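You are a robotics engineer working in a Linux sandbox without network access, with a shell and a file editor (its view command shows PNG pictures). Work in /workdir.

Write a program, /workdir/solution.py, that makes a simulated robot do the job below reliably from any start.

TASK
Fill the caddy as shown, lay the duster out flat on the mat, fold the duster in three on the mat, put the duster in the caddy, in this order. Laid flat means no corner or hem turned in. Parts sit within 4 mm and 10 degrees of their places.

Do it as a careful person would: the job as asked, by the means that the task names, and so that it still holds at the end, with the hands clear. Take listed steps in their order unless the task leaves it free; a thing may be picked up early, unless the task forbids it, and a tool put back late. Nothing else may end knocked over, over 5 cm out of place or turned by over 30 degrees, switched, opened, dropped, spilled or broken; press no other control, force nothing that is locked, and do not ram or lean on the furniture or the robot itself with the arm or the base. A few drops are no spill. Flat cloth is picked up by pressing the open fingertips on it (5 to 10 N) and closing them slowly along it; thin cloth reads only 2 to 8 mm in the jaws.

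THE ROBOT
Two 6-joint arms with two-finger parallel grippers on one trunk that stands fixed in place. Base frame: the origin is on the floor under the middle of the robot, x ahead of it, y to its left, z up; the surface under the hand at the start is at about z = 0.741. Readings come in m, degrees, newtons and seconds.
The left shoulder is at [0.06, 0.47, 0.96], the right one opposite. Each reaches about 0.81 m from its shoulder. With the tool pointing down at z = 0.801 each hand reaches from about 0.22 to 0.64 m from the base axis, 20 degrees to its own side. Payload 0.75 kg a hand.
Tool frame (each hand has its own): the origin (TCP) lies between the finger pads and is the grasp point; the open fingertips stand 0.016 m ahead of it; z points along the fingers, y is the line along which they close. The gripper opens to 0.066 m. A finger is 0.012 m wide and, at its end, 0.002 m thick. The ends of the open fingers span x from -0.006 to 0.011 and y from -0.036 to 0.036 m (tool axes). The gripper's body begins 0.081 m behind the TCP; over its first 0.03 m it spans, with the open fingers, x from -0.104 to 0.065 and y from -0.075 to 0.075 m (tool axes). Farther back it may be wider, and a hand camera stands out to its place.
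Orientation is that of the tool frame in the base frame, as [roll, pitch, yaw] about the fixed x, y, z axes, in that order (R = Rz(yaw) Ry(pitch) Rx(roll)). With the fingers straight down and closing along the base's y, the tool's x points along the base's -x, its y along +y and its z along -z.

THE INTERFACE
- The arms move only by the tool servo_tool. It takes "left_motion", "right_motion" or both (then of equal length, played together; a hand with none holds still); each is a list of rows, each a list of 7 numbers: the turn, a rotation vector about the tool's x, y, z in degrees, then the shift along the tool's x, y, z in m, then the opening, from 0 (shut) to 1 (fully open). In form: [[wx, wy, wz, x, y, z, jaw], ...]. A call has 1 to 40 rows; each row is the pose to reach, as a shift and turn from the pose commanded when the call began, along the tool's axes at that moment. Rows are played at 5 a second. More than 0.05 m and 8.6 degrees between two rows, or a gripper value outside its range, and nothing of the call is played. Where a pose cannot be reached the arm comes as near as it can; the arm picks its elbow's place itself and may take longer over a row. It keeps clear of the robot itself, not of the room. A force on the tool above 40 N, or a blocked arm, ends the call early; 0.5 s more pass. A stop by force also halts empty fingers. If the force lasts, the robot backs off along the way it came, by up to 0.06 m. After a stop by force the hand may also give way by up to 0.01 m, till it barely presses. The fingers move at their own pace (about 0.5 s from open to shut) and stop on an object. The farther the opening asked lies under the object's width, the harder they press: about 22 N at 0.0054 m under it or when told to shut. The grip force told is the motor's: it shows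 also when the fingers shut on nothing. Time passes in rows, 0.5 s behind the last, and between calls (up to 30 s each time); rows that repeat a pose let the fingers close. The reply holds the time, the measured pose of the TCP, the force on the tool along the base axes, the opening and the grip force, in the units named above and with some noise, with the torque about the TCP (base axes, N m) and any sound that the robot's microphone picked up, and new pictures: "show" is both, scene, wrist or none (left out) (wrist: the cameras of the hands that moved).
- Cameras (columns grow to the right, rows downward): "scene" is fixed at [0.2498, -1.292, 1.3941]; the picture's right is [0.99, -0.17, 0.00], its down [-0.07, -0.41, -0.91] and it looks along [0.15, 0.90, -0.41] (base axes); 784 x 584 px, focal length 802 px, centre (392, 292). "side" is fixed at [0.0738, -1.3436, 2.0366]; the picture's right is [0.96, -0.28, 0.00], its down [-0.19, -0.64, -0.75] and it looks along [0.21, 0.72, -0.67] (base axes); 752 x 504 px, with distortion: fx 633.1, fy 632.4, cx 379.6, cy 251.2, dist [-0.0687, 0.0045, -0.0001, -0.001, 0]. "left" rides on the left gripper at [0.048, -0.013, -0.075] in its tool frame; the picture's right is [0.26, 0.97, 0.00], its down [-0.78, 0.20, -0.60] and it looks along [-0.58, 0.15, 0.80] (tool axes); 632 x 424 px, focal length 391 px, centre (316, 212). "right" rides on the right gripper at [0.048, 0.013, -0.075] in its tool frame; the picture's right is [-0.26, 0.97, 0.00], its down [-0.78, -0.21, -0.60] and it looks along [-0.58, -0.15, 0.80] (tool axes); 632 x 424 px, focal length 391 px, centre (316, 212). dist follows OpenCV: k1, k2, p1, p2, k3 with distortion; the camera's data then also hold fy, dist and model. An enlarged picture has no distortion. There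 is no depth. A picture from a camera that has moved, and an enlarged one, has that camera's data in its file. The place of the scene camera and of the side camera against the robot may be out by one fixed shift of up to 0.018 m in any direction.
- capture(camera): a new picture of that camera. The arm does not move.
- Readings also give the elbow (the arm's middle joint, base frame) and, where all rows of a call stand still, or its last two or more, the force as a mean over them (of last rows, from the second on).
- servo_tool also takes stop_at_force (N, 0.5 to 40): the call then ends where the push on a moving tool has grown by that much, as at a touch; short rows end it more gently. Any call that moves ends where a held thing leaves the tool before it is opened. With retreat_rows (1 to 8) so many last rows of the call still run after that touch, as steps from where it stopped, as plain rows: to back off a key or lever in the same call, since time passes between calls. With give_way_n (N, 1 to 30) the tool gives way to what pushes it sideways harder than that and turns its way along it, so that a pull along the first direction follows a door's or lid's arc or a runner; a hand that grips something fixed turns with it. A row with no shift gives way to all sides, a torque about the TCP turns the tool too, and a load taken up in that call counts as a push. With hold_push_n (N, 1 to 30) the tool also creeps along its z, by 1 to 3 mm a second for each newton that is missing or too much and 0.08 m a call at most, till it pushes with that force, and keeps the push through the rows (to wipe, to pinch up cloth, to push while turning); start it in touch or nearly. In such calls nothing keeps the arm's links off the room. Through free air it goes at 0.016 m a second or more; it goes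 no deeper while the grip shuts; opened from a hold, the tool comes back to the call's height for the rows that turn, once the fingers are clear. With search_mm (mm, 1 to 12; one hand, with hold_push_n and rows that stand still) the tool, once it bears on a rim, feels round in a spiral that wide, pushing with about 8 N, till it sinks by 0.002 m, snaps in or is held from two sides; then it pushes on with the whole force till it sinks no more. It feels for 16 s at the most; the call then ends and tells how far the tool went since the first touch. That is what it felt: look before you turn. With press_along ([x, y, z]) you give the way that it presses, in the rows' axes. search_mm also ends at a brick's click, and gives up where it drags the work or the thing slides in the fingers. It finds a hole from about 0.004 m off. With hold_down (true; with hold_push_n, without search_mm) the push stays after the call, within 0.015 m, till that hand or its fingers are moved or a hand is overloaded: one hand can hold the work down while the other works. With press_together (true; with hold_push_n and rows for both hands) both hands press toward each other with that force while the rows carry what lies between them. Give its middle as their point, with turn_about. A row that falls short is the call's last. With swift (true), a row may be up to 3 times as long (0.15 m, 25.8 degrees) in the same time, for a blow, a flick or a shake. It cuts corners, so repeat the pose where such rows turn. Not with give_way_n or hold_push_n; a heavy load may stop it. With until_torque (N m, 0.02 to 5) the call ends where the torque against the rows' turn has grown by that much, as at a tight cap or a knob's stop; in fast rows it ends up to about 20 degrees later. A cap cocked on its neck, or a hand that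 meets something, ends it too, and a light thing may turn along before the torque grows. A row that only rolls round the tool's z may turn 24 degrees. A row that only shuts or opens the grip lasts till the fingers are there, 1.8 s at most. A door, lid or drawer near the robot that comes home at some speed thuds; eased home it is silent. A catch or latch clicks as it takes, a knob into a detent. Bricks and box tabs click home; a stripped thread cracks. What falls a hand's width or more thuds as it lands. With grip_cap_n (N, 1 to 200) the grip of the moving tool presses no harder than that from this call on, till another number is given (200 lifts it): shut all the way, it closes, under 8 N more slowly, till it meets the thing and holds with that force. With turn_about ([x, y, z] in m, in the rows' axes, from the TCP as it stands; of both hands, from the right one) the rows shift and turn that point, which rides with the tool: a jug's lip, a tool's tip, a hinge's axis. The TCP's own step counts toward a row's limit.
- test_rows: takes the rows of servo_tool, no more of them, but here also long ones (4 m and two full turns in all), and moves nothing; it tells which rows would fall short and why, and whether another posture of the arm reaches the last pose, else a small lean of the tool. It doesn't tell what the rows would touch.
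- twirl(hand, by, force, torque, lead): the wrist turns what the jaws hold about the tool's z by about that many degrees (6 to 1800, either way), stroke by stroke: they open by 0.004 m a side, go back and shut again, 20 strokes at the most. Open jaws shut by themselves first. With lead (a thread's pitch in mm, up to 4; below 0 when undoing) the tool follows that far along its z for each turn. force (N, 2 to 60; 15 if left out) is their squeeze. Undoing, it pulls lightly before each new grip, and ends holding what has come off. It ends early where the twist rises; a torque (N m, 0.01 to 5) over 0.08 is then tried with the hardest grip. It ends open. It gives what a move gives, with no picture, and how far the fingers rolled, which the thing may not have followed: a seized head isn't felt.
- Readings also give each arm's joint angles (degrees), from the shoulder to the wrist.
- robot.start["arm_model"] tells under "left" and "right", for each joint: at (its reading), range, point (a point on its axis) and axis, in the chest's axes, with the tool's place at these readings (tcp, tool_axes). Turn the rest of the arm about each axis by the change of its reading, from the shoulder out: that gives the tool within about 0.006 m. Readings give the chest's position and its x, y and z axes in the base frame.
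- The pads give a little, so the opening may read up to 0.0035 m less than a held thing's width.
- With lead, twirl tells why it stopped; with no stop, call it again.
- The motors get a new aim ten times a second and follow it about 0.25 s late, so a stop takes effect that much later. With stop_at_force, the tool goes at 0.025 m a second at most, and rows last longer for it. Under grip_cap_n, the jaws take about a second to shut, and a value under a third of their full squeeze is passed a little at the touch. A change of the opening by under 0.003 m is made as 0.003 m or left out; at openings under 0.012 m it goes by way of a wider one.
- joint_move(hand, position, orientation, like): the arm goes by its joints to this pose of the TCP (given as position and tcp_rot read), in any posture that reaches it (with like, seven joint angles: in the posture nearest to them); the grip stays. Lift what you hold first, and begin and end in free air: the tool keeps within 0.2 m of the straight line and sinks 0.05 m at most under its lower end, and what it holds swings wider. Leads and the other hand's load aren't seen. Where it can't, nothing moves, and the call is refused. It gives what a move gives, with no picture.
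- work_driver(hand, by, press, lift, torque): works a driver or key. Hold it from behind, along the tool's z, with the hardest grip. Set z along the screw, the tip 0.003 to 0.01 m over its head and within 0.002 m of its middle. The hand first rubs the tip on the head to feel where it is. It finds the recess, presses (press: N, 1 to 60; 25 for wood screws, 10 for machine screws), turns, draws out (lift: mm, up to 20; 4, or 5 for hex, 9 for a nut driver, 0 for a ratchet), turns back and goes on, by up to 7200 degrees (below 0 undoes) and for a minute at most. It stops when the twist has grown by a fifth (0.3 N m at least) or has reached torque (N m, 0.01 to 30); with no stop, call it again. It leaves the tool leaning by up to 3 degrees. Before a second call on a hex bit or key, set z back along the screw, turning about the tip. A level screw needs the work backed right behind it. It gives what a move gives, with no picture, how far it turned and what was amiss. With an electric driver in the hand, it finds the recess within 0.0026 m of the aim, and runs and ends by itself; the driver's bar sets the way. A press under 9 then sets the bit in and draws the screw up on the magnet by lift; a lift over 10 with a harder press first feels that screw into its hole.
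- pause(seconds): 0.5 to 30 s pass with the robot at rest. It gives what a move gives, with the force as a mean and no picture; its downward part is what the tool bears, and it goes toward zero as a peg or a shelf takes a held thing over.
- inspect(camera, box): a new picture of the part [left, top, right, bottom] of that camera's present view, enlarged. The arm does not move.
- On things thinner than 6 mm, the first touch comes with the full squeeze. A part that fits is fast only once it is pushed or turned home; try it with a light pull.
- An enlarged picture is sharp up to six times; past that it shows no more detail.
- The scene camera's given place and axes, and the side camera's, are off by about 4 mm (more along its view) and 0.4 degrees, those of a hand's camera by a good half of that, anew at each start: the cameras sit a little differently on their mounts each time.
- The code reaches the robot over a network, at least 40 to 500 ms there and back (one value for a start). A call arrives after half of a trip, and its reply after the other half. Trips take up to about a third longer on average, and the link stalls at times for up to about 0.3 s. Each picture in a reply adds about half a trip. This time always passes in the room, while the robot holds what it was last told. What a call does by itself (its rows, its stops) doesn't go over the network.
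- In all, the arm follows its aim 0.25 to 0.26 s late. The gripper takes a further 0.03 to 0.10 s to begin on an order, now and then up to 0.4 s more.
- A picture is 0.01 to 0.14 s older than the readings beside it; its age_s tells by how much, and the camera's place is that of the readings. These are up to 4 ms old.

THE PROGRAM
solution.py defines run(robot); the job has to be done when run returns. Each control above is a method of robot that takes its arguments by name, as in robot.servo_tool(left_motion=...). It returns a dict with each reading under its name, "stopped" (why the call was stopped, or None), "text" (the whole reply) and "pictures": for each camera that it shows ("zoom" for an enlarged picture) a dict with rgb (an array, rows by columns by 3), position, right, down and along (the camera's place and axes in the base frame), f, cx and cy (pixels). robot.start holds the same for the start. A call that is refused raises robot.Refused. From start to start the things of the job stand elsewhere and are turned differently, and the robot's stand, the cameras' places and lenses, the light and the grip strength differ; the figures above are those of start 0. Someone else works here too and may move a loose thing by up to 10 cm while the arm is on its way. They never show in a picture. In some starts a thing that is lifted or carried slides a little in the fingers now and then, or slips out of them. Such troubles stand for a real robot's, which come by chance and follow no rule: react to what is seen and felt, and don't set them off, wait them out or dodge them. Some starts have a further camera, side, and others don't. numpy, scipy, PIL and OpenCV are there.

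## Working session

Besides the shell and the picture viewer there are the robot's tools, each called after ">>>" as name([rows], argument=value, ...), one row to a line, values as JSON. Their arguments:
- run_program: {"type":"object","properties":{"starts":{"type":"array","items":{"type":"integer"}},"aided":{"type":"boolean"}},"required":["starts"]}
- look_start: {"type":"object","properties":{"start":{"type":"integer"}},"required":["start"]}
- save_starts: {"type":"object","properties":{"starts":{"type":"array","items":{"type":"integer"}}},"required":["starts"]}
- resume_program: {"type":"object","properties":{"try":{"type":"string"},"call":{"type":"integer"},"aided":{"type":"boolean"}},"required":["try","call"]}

Start 0 reads:
time: 0.0
left_position: [0.3285, 0.1338, 1.048]
left_tcp_rot: [179.5, -0.4, 180.0]
left_wrist_force: [-0.4, 1.0, -1.4]
left_moment: [-0.01, -0.02, -0.01]
left_finger_gap: 0.0661
left_gripper_force: 0.1
left_joint angles: [51.4, 14.5, 0.0, 73.1, 0.0, 93.0, 51.3]
left_elbow: [0.1429, 0.366, 1.235]
right_position: [0.2798, -0.0747, 1.0543]
right_tcp_rot: [-179.5, -0.3, -179.9]
right_wrist_force: [0.1, 0.2, 0.2]
right_moment: [-0.03, -0.01, -0.01]
right_finger_gap: 0.0661
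right_gripper_force: 0.1
right_joint angles: [60.9, 19.4, 0.0, 64.7, 0.1, 96.5, 60.7]
right_elbow: [0.1361, -0.334, 1.223]
chest position: [-0.0001, 0.0, 0.96]
chest axes: [[1.0, 0.0, 0.0], [0.0, 1.0, 0.0], [0.0, 0.0, 1.0]]
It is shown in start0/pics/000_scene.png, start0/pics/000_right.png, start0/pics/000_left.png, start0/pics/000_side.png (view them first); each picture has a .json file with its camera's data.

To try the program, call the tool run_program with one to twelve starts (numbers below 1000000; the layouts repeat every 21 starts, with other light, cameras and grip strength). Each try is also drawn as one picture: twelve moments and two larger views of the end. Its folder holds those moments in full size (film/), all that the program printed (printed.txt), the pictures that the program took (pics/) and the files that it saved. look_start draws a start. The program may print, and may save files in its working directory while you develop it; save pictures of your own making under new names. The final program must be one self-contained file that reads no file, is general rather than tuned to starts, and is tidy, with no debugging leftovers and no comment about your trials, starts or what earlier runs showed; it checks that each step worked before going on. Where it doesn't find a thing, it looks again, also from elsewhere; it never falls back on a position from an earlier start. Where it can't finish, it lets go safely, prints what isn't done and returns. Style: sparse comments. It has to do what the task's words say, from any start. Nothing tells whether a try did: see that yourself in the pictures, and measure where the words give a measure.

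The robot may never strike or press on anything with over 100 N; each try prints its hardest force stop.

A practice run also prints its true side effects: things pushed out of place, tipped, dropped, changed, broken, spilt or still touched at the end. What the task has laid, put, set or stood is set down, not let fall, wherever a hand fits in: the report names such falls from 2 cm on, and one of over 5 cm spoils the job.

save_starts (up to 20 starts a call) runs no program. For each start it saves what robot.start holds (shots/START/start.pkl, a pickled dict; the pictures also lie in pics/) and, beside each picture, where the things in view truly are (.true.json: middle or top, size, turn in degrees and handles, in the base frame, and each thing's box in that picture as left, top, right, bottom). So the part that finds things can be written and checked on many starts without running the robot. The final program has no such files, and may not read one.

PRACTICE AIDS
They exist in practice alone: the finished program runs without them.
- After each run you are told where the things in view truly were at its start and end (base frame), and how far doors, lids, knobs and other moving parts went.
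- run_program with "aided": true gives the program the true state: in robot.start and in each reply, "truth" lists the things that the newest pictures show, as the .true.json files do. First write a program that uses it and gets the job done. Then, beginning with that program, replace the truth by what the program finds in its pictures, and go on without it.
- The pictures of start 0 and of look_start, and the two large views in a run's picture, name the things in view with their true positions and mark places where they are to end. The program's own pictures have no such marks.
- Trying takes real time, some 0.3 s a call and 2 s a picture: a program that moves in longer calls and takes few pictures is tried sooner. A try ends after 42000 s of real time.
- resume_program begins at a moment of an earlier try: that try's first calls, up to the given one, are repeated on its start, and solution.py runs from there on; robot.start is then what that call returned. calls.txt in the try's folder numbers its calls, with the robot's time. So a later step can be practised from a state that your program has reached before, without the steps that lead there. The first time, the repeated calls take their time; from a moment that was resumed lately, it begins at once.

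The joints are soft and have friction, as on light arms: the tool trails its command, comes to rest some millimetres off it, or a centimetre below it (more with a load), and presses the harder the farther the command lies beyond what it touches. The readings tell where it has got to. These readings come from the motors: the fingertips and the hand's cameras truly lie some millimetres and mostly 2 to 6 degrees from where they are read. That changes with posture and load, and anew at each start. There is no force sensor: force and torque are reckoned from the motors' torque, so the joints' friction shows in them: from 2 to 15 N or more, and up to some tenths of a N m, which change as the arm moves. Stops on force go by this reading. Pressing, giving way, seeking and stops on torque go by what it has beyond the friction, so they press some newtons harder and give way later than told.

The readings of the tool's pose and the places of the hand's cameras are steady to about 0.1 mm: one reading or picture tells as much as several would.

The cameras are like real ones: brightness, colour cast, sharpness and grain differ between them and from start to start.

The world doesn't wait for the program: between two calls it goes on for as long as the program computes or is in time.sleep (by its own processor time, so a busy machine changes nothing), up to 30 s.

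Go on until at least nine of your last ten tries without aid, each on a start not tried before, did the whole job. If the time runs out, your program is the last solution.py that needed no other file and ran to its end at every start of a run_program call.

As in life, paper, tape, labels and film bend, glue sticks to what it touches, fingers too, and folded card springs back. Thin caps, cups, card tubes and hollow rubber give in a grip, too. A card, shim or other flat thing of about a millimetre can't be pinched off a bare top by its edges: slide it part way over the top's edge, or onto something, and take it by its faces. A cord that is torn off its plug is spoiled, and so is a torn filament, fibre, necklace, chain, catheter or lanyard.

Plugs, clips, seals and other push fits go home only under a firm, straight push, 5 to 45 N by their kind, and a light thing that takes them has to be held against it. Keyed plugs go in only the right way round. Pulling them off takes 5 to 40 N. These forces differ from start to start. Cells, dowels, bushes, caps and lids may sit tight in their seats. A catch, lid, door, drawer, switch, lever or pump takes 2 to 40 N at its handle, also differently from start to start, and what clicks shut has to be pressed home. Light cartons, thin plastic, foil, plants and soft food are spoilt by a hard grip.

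```bash
cd /workdir; ls -laR . | head -50; for f in start0/pics/*.json; do echo $f; cat $f; echo; done; nproc; free -g; python3 -V
```

```text
.:
total 16
drwxr-xr-x  4 agent agent 4096 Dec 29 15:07 .
drwxr-xr-x 22 root  root  4096 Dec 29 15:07 ..
drwxr-xr-x  2 agent agent 4096 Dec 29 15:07 pics
drwxr-xr-x  3 agent agent 4096 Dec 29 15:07 start0

./pics:
total 8
drwxr-xr-x 2 agent agent 4096 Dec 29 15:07 .
drwxr-xr-x 4 agent agent 4096 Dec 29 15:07 ..

./start0:
total 12
drwxr-xr-x 3 agent agent 4096 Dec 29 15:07 .
drwxr-xr-x 4 agent agent 4096 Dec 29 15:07 ..
drwxr-xr-x 2 agent agent 4096 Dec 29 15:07 pics

./start0/pics:
total 2096
drwxr-xr-x 2 agent agent   4096 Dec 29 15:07 .
drwxr-xr-x 3 agent agent   4096 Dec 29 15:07 ..
-rw-r--r-- 1 agent agent    197 Jan  1  1970 000_left.json
-rw-r--r-- 1 agent agent 402587 Jan  1  1970 000_left.png
-rw-r--r-- 1 agent agent    201 Jan  1  1970 000_right.json
-rw-r--r-- 1 agent agent 445892 Jan  1  1970 000_right.png
-rw-r--r-- 1 agent agent    198 Jan  1  1970 000_scene.json
-rw-r--r-- 1 agent agent 748974 Jan  1  1970 000_scene.png
-rw-r--r-- 1 agent agent    278 Jan  1  1970 000_side.json
-rw-r--r-- 1 agent agent 516190 Jan  1  1970 000_side.png
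start0/pics/000_left.json
{"position": [0.2809, 0.1199, 1.1236], "right": [-0.2556, 0.9667, 0.0119], "down": [0.7799, 0.1989, 0.5934], "along": [0.5713, 0.161, -0.8048], "f": 391.3, "cx": 316.0, "cy": 212.0, "age_s": 0.086}
start0/pics/000_right.json
{"position": [0.2326, -0.0617, 1.1304], "right": [0.2539, 0.9672, -0.0082], "down": [0.7795, -0.1996, 0.5936], "along": [0.5726, -0.1571, -0.8047], "f": 391.3, "cx": 316.0, "cy": 212.0, "age_s": 0.099}
start0/pics/000_scene.json
{"position": [0.2498, -1.292, 1.3941], "right": [0.9855, -0.1695, 0.0], "down": [-0.0699, -0.4062, -0.9111], "along": [0.1545, 0.8979, -0.4121], "f": 802.3, "cx": 392.0, "cy": 292.0, "age_s": 0.119}
start0/pics/000_side.json
{"position": [0.0738, -1.3436, 2.0366], "right": [0.9604, -0.2788, 0.0], "down": [-0.1854, -0.6387, -0.7468], "along": [0.2082, 0.7172, -0.6651], "f": 633.1, "cx": 379.6, "cy": 251.2, "fy": 632.4, "dist": [-0.0687, 0.0045, -0.0001, -0.001, 0], "model": "radial", "age_s": 0.116}
2
               total        used        free      shared  buff/cache   available
Mem:               3           0           3           0           0           3
Swap:              0           0           0
Python 3.13.15
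```

View /workdir/start0/pics/000_scene.png

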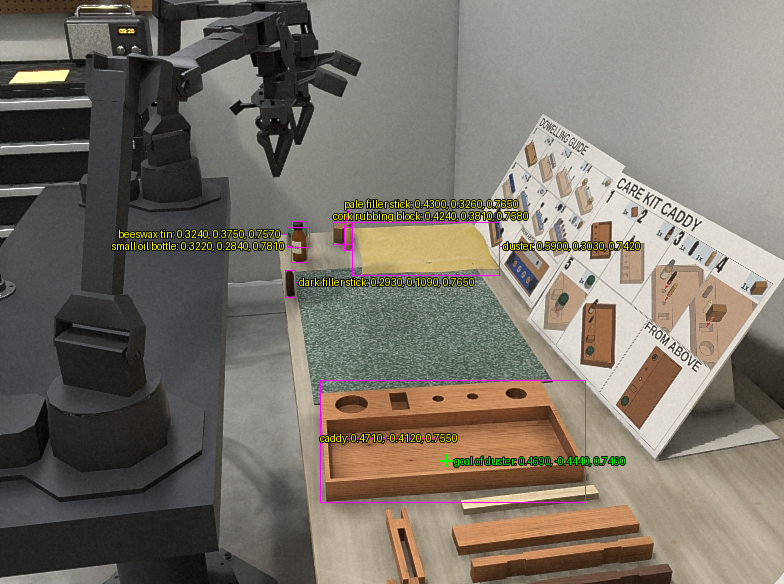

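View /workdir/start0/pics/000_right.png

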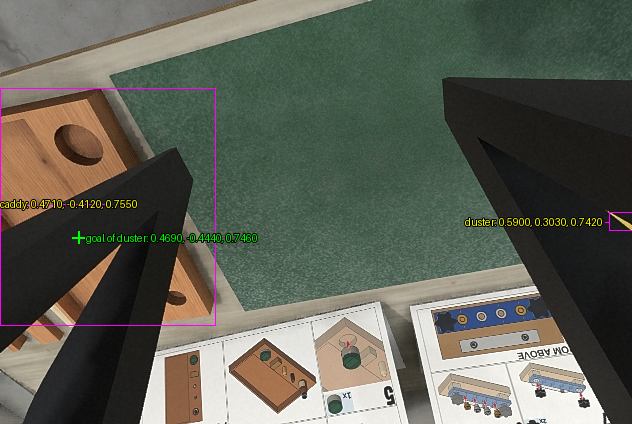

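View /workdir/start0/pics/000_left.png

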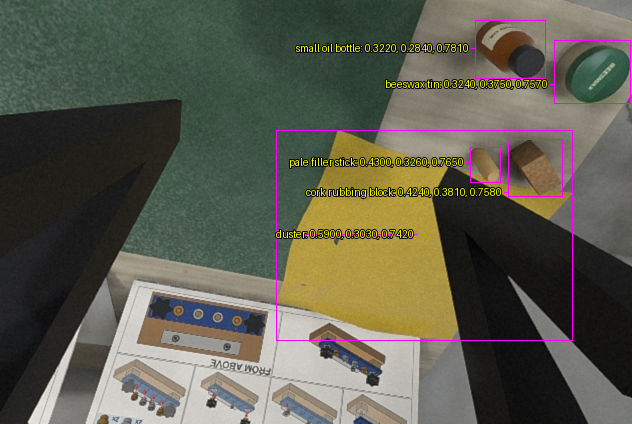

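View /workdir/start0/pics/000_side.png

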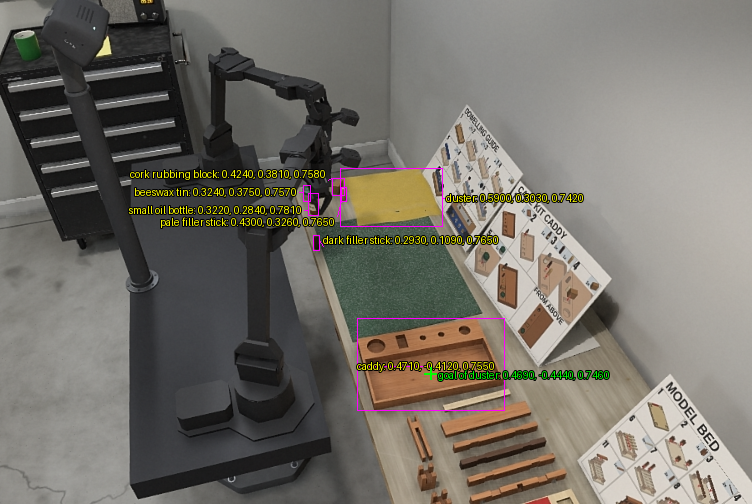

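>>> save_starts(starts=[0,1,2,3,4,5,6,7,8,9,10,11,12,13,14,15,16,17,18,19])

```text
shots/0: start.pkl, pics/000_scene.true.json, pics/000_right.true.json, pics/000_left.true.json, pics/000_side.true.json
shots/1: start.pkl, pics/000_scene.true.json, pics/000_right.true.json, pics/000_left.true.json, pics/000_side.true.json
shots/2: start.pkl, pics/000_scene.true.json, pics/000_right.true.json, pics/000_left.true.json, pics/000_side.true.json
shots/3: start.pkl, pics/000_scene.true.json, pics/000_right.true.json, pics/000_left.true.json, pics/000_side.true.json
shots/4: start.pkl, pics/000_scene.true.json, pics/000_right.true.json, pics/000_left.true.json, pics/000_side.true.json
shots/5: start.pkl, pics/000_scene.true.json, pics/000_right.true.json, pics/000_left.true.json, pics/000_side.true.json
shots/6: start.pkl, pics/000_scene.true.json, pics/000_right.true.json, pics/000_left.true.json, pics/000_side.true.json
shots/7: start.pkl, pics/000_scene.true.json, pics/000_right.true.json, pics/000_left.true.json, pics/000_side.true.json
shots/8: start.pkl, pics/000_scene.true.json, pics/000_right.true.json, pics/000_left.true.json, pics/000_side.true.json
shots/9: start.pkl, pics/000_scene.true.json, pics/000_right.true.json, pics/000_left.true.json, pics/000_side.true.json
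shots/10: start.pkl, pics/000_scene.true.json, pics/000_right.true.json, pics/000_left.true.json, pics/000_side.true.json
shots/11: start.pkl, pics/000_scene.true.json, pics/000_right.true.json, pics/000_left.true.json, pics/000_side.true.json
shots/12: start.pkl, pics/000_scene.true.json, pics/000_right.true.json, pics/000_left.true.json, pics/000_side.true.json
shots/13: start.pkl, pics/000_scene.true.json, pics/000_right.true.json, pics/000_left.true.json, pics/000_side.true.json
shots/14: start.pkl, pics/000_scene.true.json, pics/000_right.true.json, pics/000_left.true.json, pics/000_side.true.json
shots/15: start.pkl, pics/000_scene.true.json, pics/000_right.true.json, pics/000_left.true.json, pics/000_side.true.json
shots/16: start.pkl, pics/000_scene.true.json, pics/000_right.true.json, pics/000_left.true.json, pics/000_side.true.json
shots/17: start.pkl, pics/000_scene.true.json, pics/000_right.true.json, pics/000_left.true.json, pics/000_side.true.json
shots/18: start.pkl, pics/000_scene.true.json, pics/000_right.true.json, pics/000_left.true.json, pics/000_side.true.json
shots/19: start.pkl, pics/000_scene.true.json, pics/000_right.true.json, pics/000_left.true.json, pics/000_side.true.json
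```

>>> save_starts(starts=[20,21,22,23,24,25,26,27,28,29,30,31,32,33,34,35,36,37,38,39])

```text
shots/20: start.pkl, pics/000_scene.true.json, pics/000_right.true.json, pics/000_left.true.json, pics/000_side.true.json
shots/21: start.pkl, pics/000_scene.true.json, pics/000_right.true.json, pics/000_left.true.json, pics/000_side.true.json
shots/22: start.pkl, pics/000_scene.true.json, pics/000_right.true.json, pics/000_left.true.json, pics/000_side.true.json
shots/23: start.pkl, pics/000_scene.true.json, pics/000_right.true.json, pics/000_left.true.json, pics/000_side.true.json
shots/24: start.pkl, pics/000_scene.true.json, pics/000_right.true.json, pics/000_left.true.json, pics/000_side.true.json
shots/25: start.pkl, pics/000_scene.true.json, pics/000_right.true.json, pics/000_left.true.json, pics/000_side.true.json
shots/26: start.pkl, pics/000_scene.true.json, pics/000_right.true.json, pics/000_left.true.json, pics/000_side.true.json
shots/27: start.pkl, pics/000_scene.true.json, pics/000_right.true.json, pics/000_left.true.json, pics/000_side.true.json
shots/28: start.pkl, pics/000_scene.true.json, pics/000_right.true.json, pics/000_left.true.json, pics/000_side.true.json
shots/29: start.pkl, pics/000_scene.true.json, pics/000_right.true.json, pics/000_left.true.json, pics/000_side.true.json
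shots/30: start.pkl, pics/000_scene.true.json, pics/000_right.true.json, pics/000_left.true.json, pics/000_side.true.json
shots/31: start.pkl, pics/000_scene.true.json, pics/000_right.true.json, pics/000_left.true.json, pics/000_side.true.json
shots/32: start.pkl, pics/000_scene.true.json, pics/000_right.true.json, pics/000_left.true.json, pics/000_side.true.json
shots/33: start.pkl, pics/000_scene.true.json, pics/000_right.true.json, pics/000_left.true.json, pics/000_side.true.json
shots/34: start.pkl, pics/000_scene.true.json, pics/000_right.true.json, pics/000_left.true.json, pics/000_side.true.json
shots/35: start.pkl, pics/000_scene.true.json, pics/000_right.true.json, pics/000_left.true.json, pics/000_side.true.json
shots/36: start.pkl, pics/000_scene.true.json, pics/000_right.true.json, pics/000_left.true.json, pics/000_side.true.json
shots/37: start.pkl, pics/000_scene.true.json, pics/000_right.true.json, pics/000_left.true.json, pics/000_side.true.json
shots/38: start.pkl, pics/000_scene.true.json, pics/000_right.true.json, pics/000_left.true.json, pics/000_side.true.json
shots/39: start.pkl, pics/000_scene.true.json, pics/000_right.true.json, pics/000_left.true.json, pics/000_side.true.json
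```

```bash
cd /workdir; ls shots/0 shots/0/pics; cat shots/0/pics/000_scene.true.json; echo; python3 -c "
import pickle
s=pickle.load(open('shots/0/start.pkl','rb'))
for k,v in s.items():
    if k=='pictures':
        for c,p in v.items(): print(c,{a:(b.shape if a=='rgb' else b) for a,b in p.items()})
    else: print(k,':',v)
"; pip list 2>/dev/null
```

```text
shots/0:
pics
start.pkl

shots/0/pics:
000_left.json
000_left.png
000_left.true.json
000_right.json
000_right.png
000_right.true.json
000_scene.json
000_scene.png
000_scene.true.json
000_side.json
000_side.png
000_side.true.json
{"time_s": 0.0, "things": [{"name": "caddy", "centre": [0.471, -0.412, 0.755], "size": [0.204, 0.326, 0.03], "yaw": -93.0, "tilt": 0, "foot_top_z": [0.74, 0.77], "box": [320, 380, 585, 502]}, {"name": "beeswax tin", "centre": [0.324, 0.375, 0.757], "size": [0.046, 0.046, 0.034], "yaw": -14.0, "tilt": 0, "foot_top_z": [0.74, 0.774], "box": [287, 227, 309, 247]}, {"name": "cork rubbing block", "centre": [0.424, 0.381, 0.758], "size": [0.044, 0.024, 0.036], "yaw": 55.0, "tilt": 0, "foot_top_z": [0.74, 0.776], "box": [333, 222, 352, 244]}, {"name": "pale filler stick", "centre": [0.43, 0.326, 0.765], "size": [0.016, 0.016, 0.05], "yaw": -123.0, "tilt": 0, "foot_top_z": [0.74, 0.79], "box": [344, 227, 352, 250]}, {"name": "dark filler stick", "centre": [0.293, 0.109, 0.765], "size": [0.016, 0.016, 0.05], "yaw": 13.0, "tilt": 0, "foot_top_z": [0.74, 0.79], "box": [285, 270, 295, 297]}, {"name": "small oil bottle", "centre": [0.322, 0.284, 0.781], "size": [0.03, 0.03, 0.083], "yaw": -58.0, "tilt": 0, "foot_top_z": [0.74, 0.823], "box": [291, 221, 307, 262]}, {"name": "duster", "centre": [0.59, 0.303, 0.742], "corners": [[0.44, 0.173, 0.744], [0.722, 0.158, 0.741], [0.733, 0.436, 0.743], [0.45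, 0.453, 0.74]], "top_z": 0.756, "own_corners": [[0.45, 0.453, 0.74], [0.44, 0.173, 0.744], [0.722, 0.158, 0.741], [0.733, 0.436, 0.743]], "lies_open": 1.0, "box": [352, 222, 499, 275]}, {"name": "mat", "top": [0.49, -0.035, 0.743], "size": [0.49, 0.36], "yaw": -90.0}, {"name": "caddy", "top": [0.469, -0.444, 0.746], "size": [0.126, 0.312], "yaw": -93.0}]}
stopped : None
text : time: 0.0
left_position: [0.3285, 0.1338, 1.048]
left_tcp_rot: [179.5, -0.4, 180.0]
left_wrist_force: [-0.4, 1.0, -1.4]
left_moment: [-0.01, -0.02, -0.01]
left_finger_gap: 0.0661
left_gripper_force: 0.1
left_joint angles: [51.4, 14.5, 0.0, 73.1, 0.0, 93.0, 51.3]
left_elbow: [0.1429, 0.366, 1.235]
right_position: [0.2798, -0.0747, 1.0543]
right_tcp_rot: [-179.5, -0.3, -179.9]
right_wrist_force: [0.1, 0.2, 0.2]
right_moment: [-0.03, -0.01, -0.01]
right_finger_gap: 0.0661
right_gripper_force: 0.1
right_joint angles: [60.9, 19.4, 0.0, 64.7, 0.1, 96.5, 60.7]
right_elbow: [0.1361, -0.334, 1.223]
chest position: [-0.0001, 0.0, 0.96]
chest axes: [[1.0, 0.0, 0.0], [0.0, 1.0, 0.0], [0.0, 0.0, 1.0]]
time : 0.0
left_position : [0.3285, 0.1338, 1.048]
left_tcp_rot : [179.5, -0.4, 180.0]
left_wrist_force : [-0.4, 1.0, -1.4]
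left_moment : [-0.01, -0.02, -0.01]
left_finger_gap : 0.0661
left_gripper_force : 0.1
left_joint angles : [51.4, 14.5, 0.0, 73.1, 0.0, 93.0, 51.3]
left_elbow : [0.1429, 0.366, 1.235]
right_position : [0.2798, -0.0747, 1.0543]
right_tcp_rot : [-179.5, -0.3, -179.9]
right_wrist_force : [0.1, 0.2, 0.2]
right_moment : [-0.03, -0.01, -0.01]
right_finger_gap : 0.0661
right_gripper_force : 0.1
right_joint angles : [60.9, 19.4, 0.0, 64.7, 0.1, 96.5, 60.7]
right_elbow : [0.1361, -0.334, 1.223]
chest position : [-0.0001, 0.0, 0.96]
chest axes : [[1.0, 0.0, 0.0], [0.0, 1.0, 0.0], [0.0, 0.0, 1.0]]
scene {'position': array([ 0.2498, -1.292 ,  1.3941]), 'right': array([ 0.9855, -0.1695,  0.    ]), 'down': array([-0.0699, -0.4062, -0.9111]), 'along': array([ 0.1545,  0.8979, -0.4121]), 'f': 802.3, 'cx': 392.0, 'cy': 292.0, 'age_s': 0.119, 'rgb': (584, 784, 3)}
right {'position': array([ 0.2326, -0.0617,  1.1304]), 'right': array([ 0.2539,  0.9672, -0.0082]), 'down': array([ 0.7795, -0.1996,  0.5936]), 'along': array([ 0.5726, -0.1571, -0.8047]), 'f': 391.3, 'cx': 316.0, 'cy': 212.0, 'age_s': 0.099, 'rgb': (424, 632, 3)}
left {'position': array([0.2809, 0.1199, 1.1236]), 'right': array([-0.2556,  0.9667,  0.0119]), 'down': array([0.7799, 0.1989, 0.5934]), 'along': array([ 0.5713,  0.161 , -0.8048]), 'f': 391.3, 'cx': 316.0, 'cy': 212.0, 'age_s': 0.086, 'rgb': (424, 632, 3)}
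side {'position': array([ 0.0738, -1.3436,  2.0366]), 'right': array([ 0.9604, -0.2788,  0.    ]), 'down': array([-0.1854, -0.6387, -0.7468]), 'along': array([ 0.2082,  0.7172, -0.6651]), 'f': 633.1, 'cx': 379.6, 'cy': 251.2, 'fy': 632.4, 'dist': array([-0.0687,  0.0045, -0.0001, -0.001 ,  0.    ]), 'model': 'radial', 'age_s': 0.116, 'rgb': (504, 752, 3)}
arm_model : {'left': {'at': [51.4, 14.53, 0.0, 73.13, 0.01, 93.04, 51.32], 'range': [[-175.0, 175.0], [-104.0, 70.0], [0.0, 0.0], [2.0, 178.0], [-175.0, 175.0], [-105.0, 126.0], [-175.0, 175.0]], 'point': [[0.06, 0.47, -0.048], [0.06, 0.47, 0.0], [0.06, 0.47, 0.0], [0.1429, 0.3661, 0.2755], [0.2676, 0.2099, 0.2836], [0.3299, 0.1319, 0.2877], [0.3291, 0.1328, 0.183]], 'axis': [[0.0, 0.0, -1.0], [0.7816, 0.6238, 0.0], [0.0, 0.0, 0.0], [0.7816, 0.6238, 0.0], [-0.6233, 0.7809, -0.0409], [0.7816, 0.6238, -0.0001], [0.0077, -0.0094, 0.9999]], 'slides': [False, False, False, False, False, False, False], 'tcp': [0.3284, 0.1337, 0.088], 'tool_axes': [[-1.0, 0.0006, 0.0069], [0.0007, 1.0, 0.0094], [-0.0069, 0.0094, -0.9999]]}, 'right': {'at': [60.87, 19.41, 0.0, 64.65, 0.09, 96.52, 60.71], 'range': [[-175.0, 175.0], [-104.0, 70.0], [0.0, 0.0], [2.0, 178.0], [-175.0, 175.0], [-105.0, 126.0], [-175.0, 175.0]], 'point': [[0.06, -0.47, -0.0481], [0.06, -0.47, 0.0], [0.06, -0.47, 0.0], [0.1359, -0.3339, 0.2632], [0.2327, -0.1601, 0.2839], [0.2811, -0.0732, 0.2942], [0.2805, -0.0741, 0.1895]], 'axis': [[0.0, 0.0, 1.0], [-0.8735, 0.4868, 0.0], [0.0, 0.0, 0.0], [-0.8735, 0.4868, 0.0], [0.4842, 0.8688, 0.1035], [-0.8736, 0.4866, 0.0016], [-0.0063, -0.0081, -0.9999]], 'slides': [False, False, False, False, False, False, False], 'tcp': [0.2799, -0.0748, 0.0945], 'tool_axes': [[-1.0, -0.0021, 0.0055], [-0.0022, 1.0, -0.0081], [-0.0055, -0.0081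, -1.0]]}}
```

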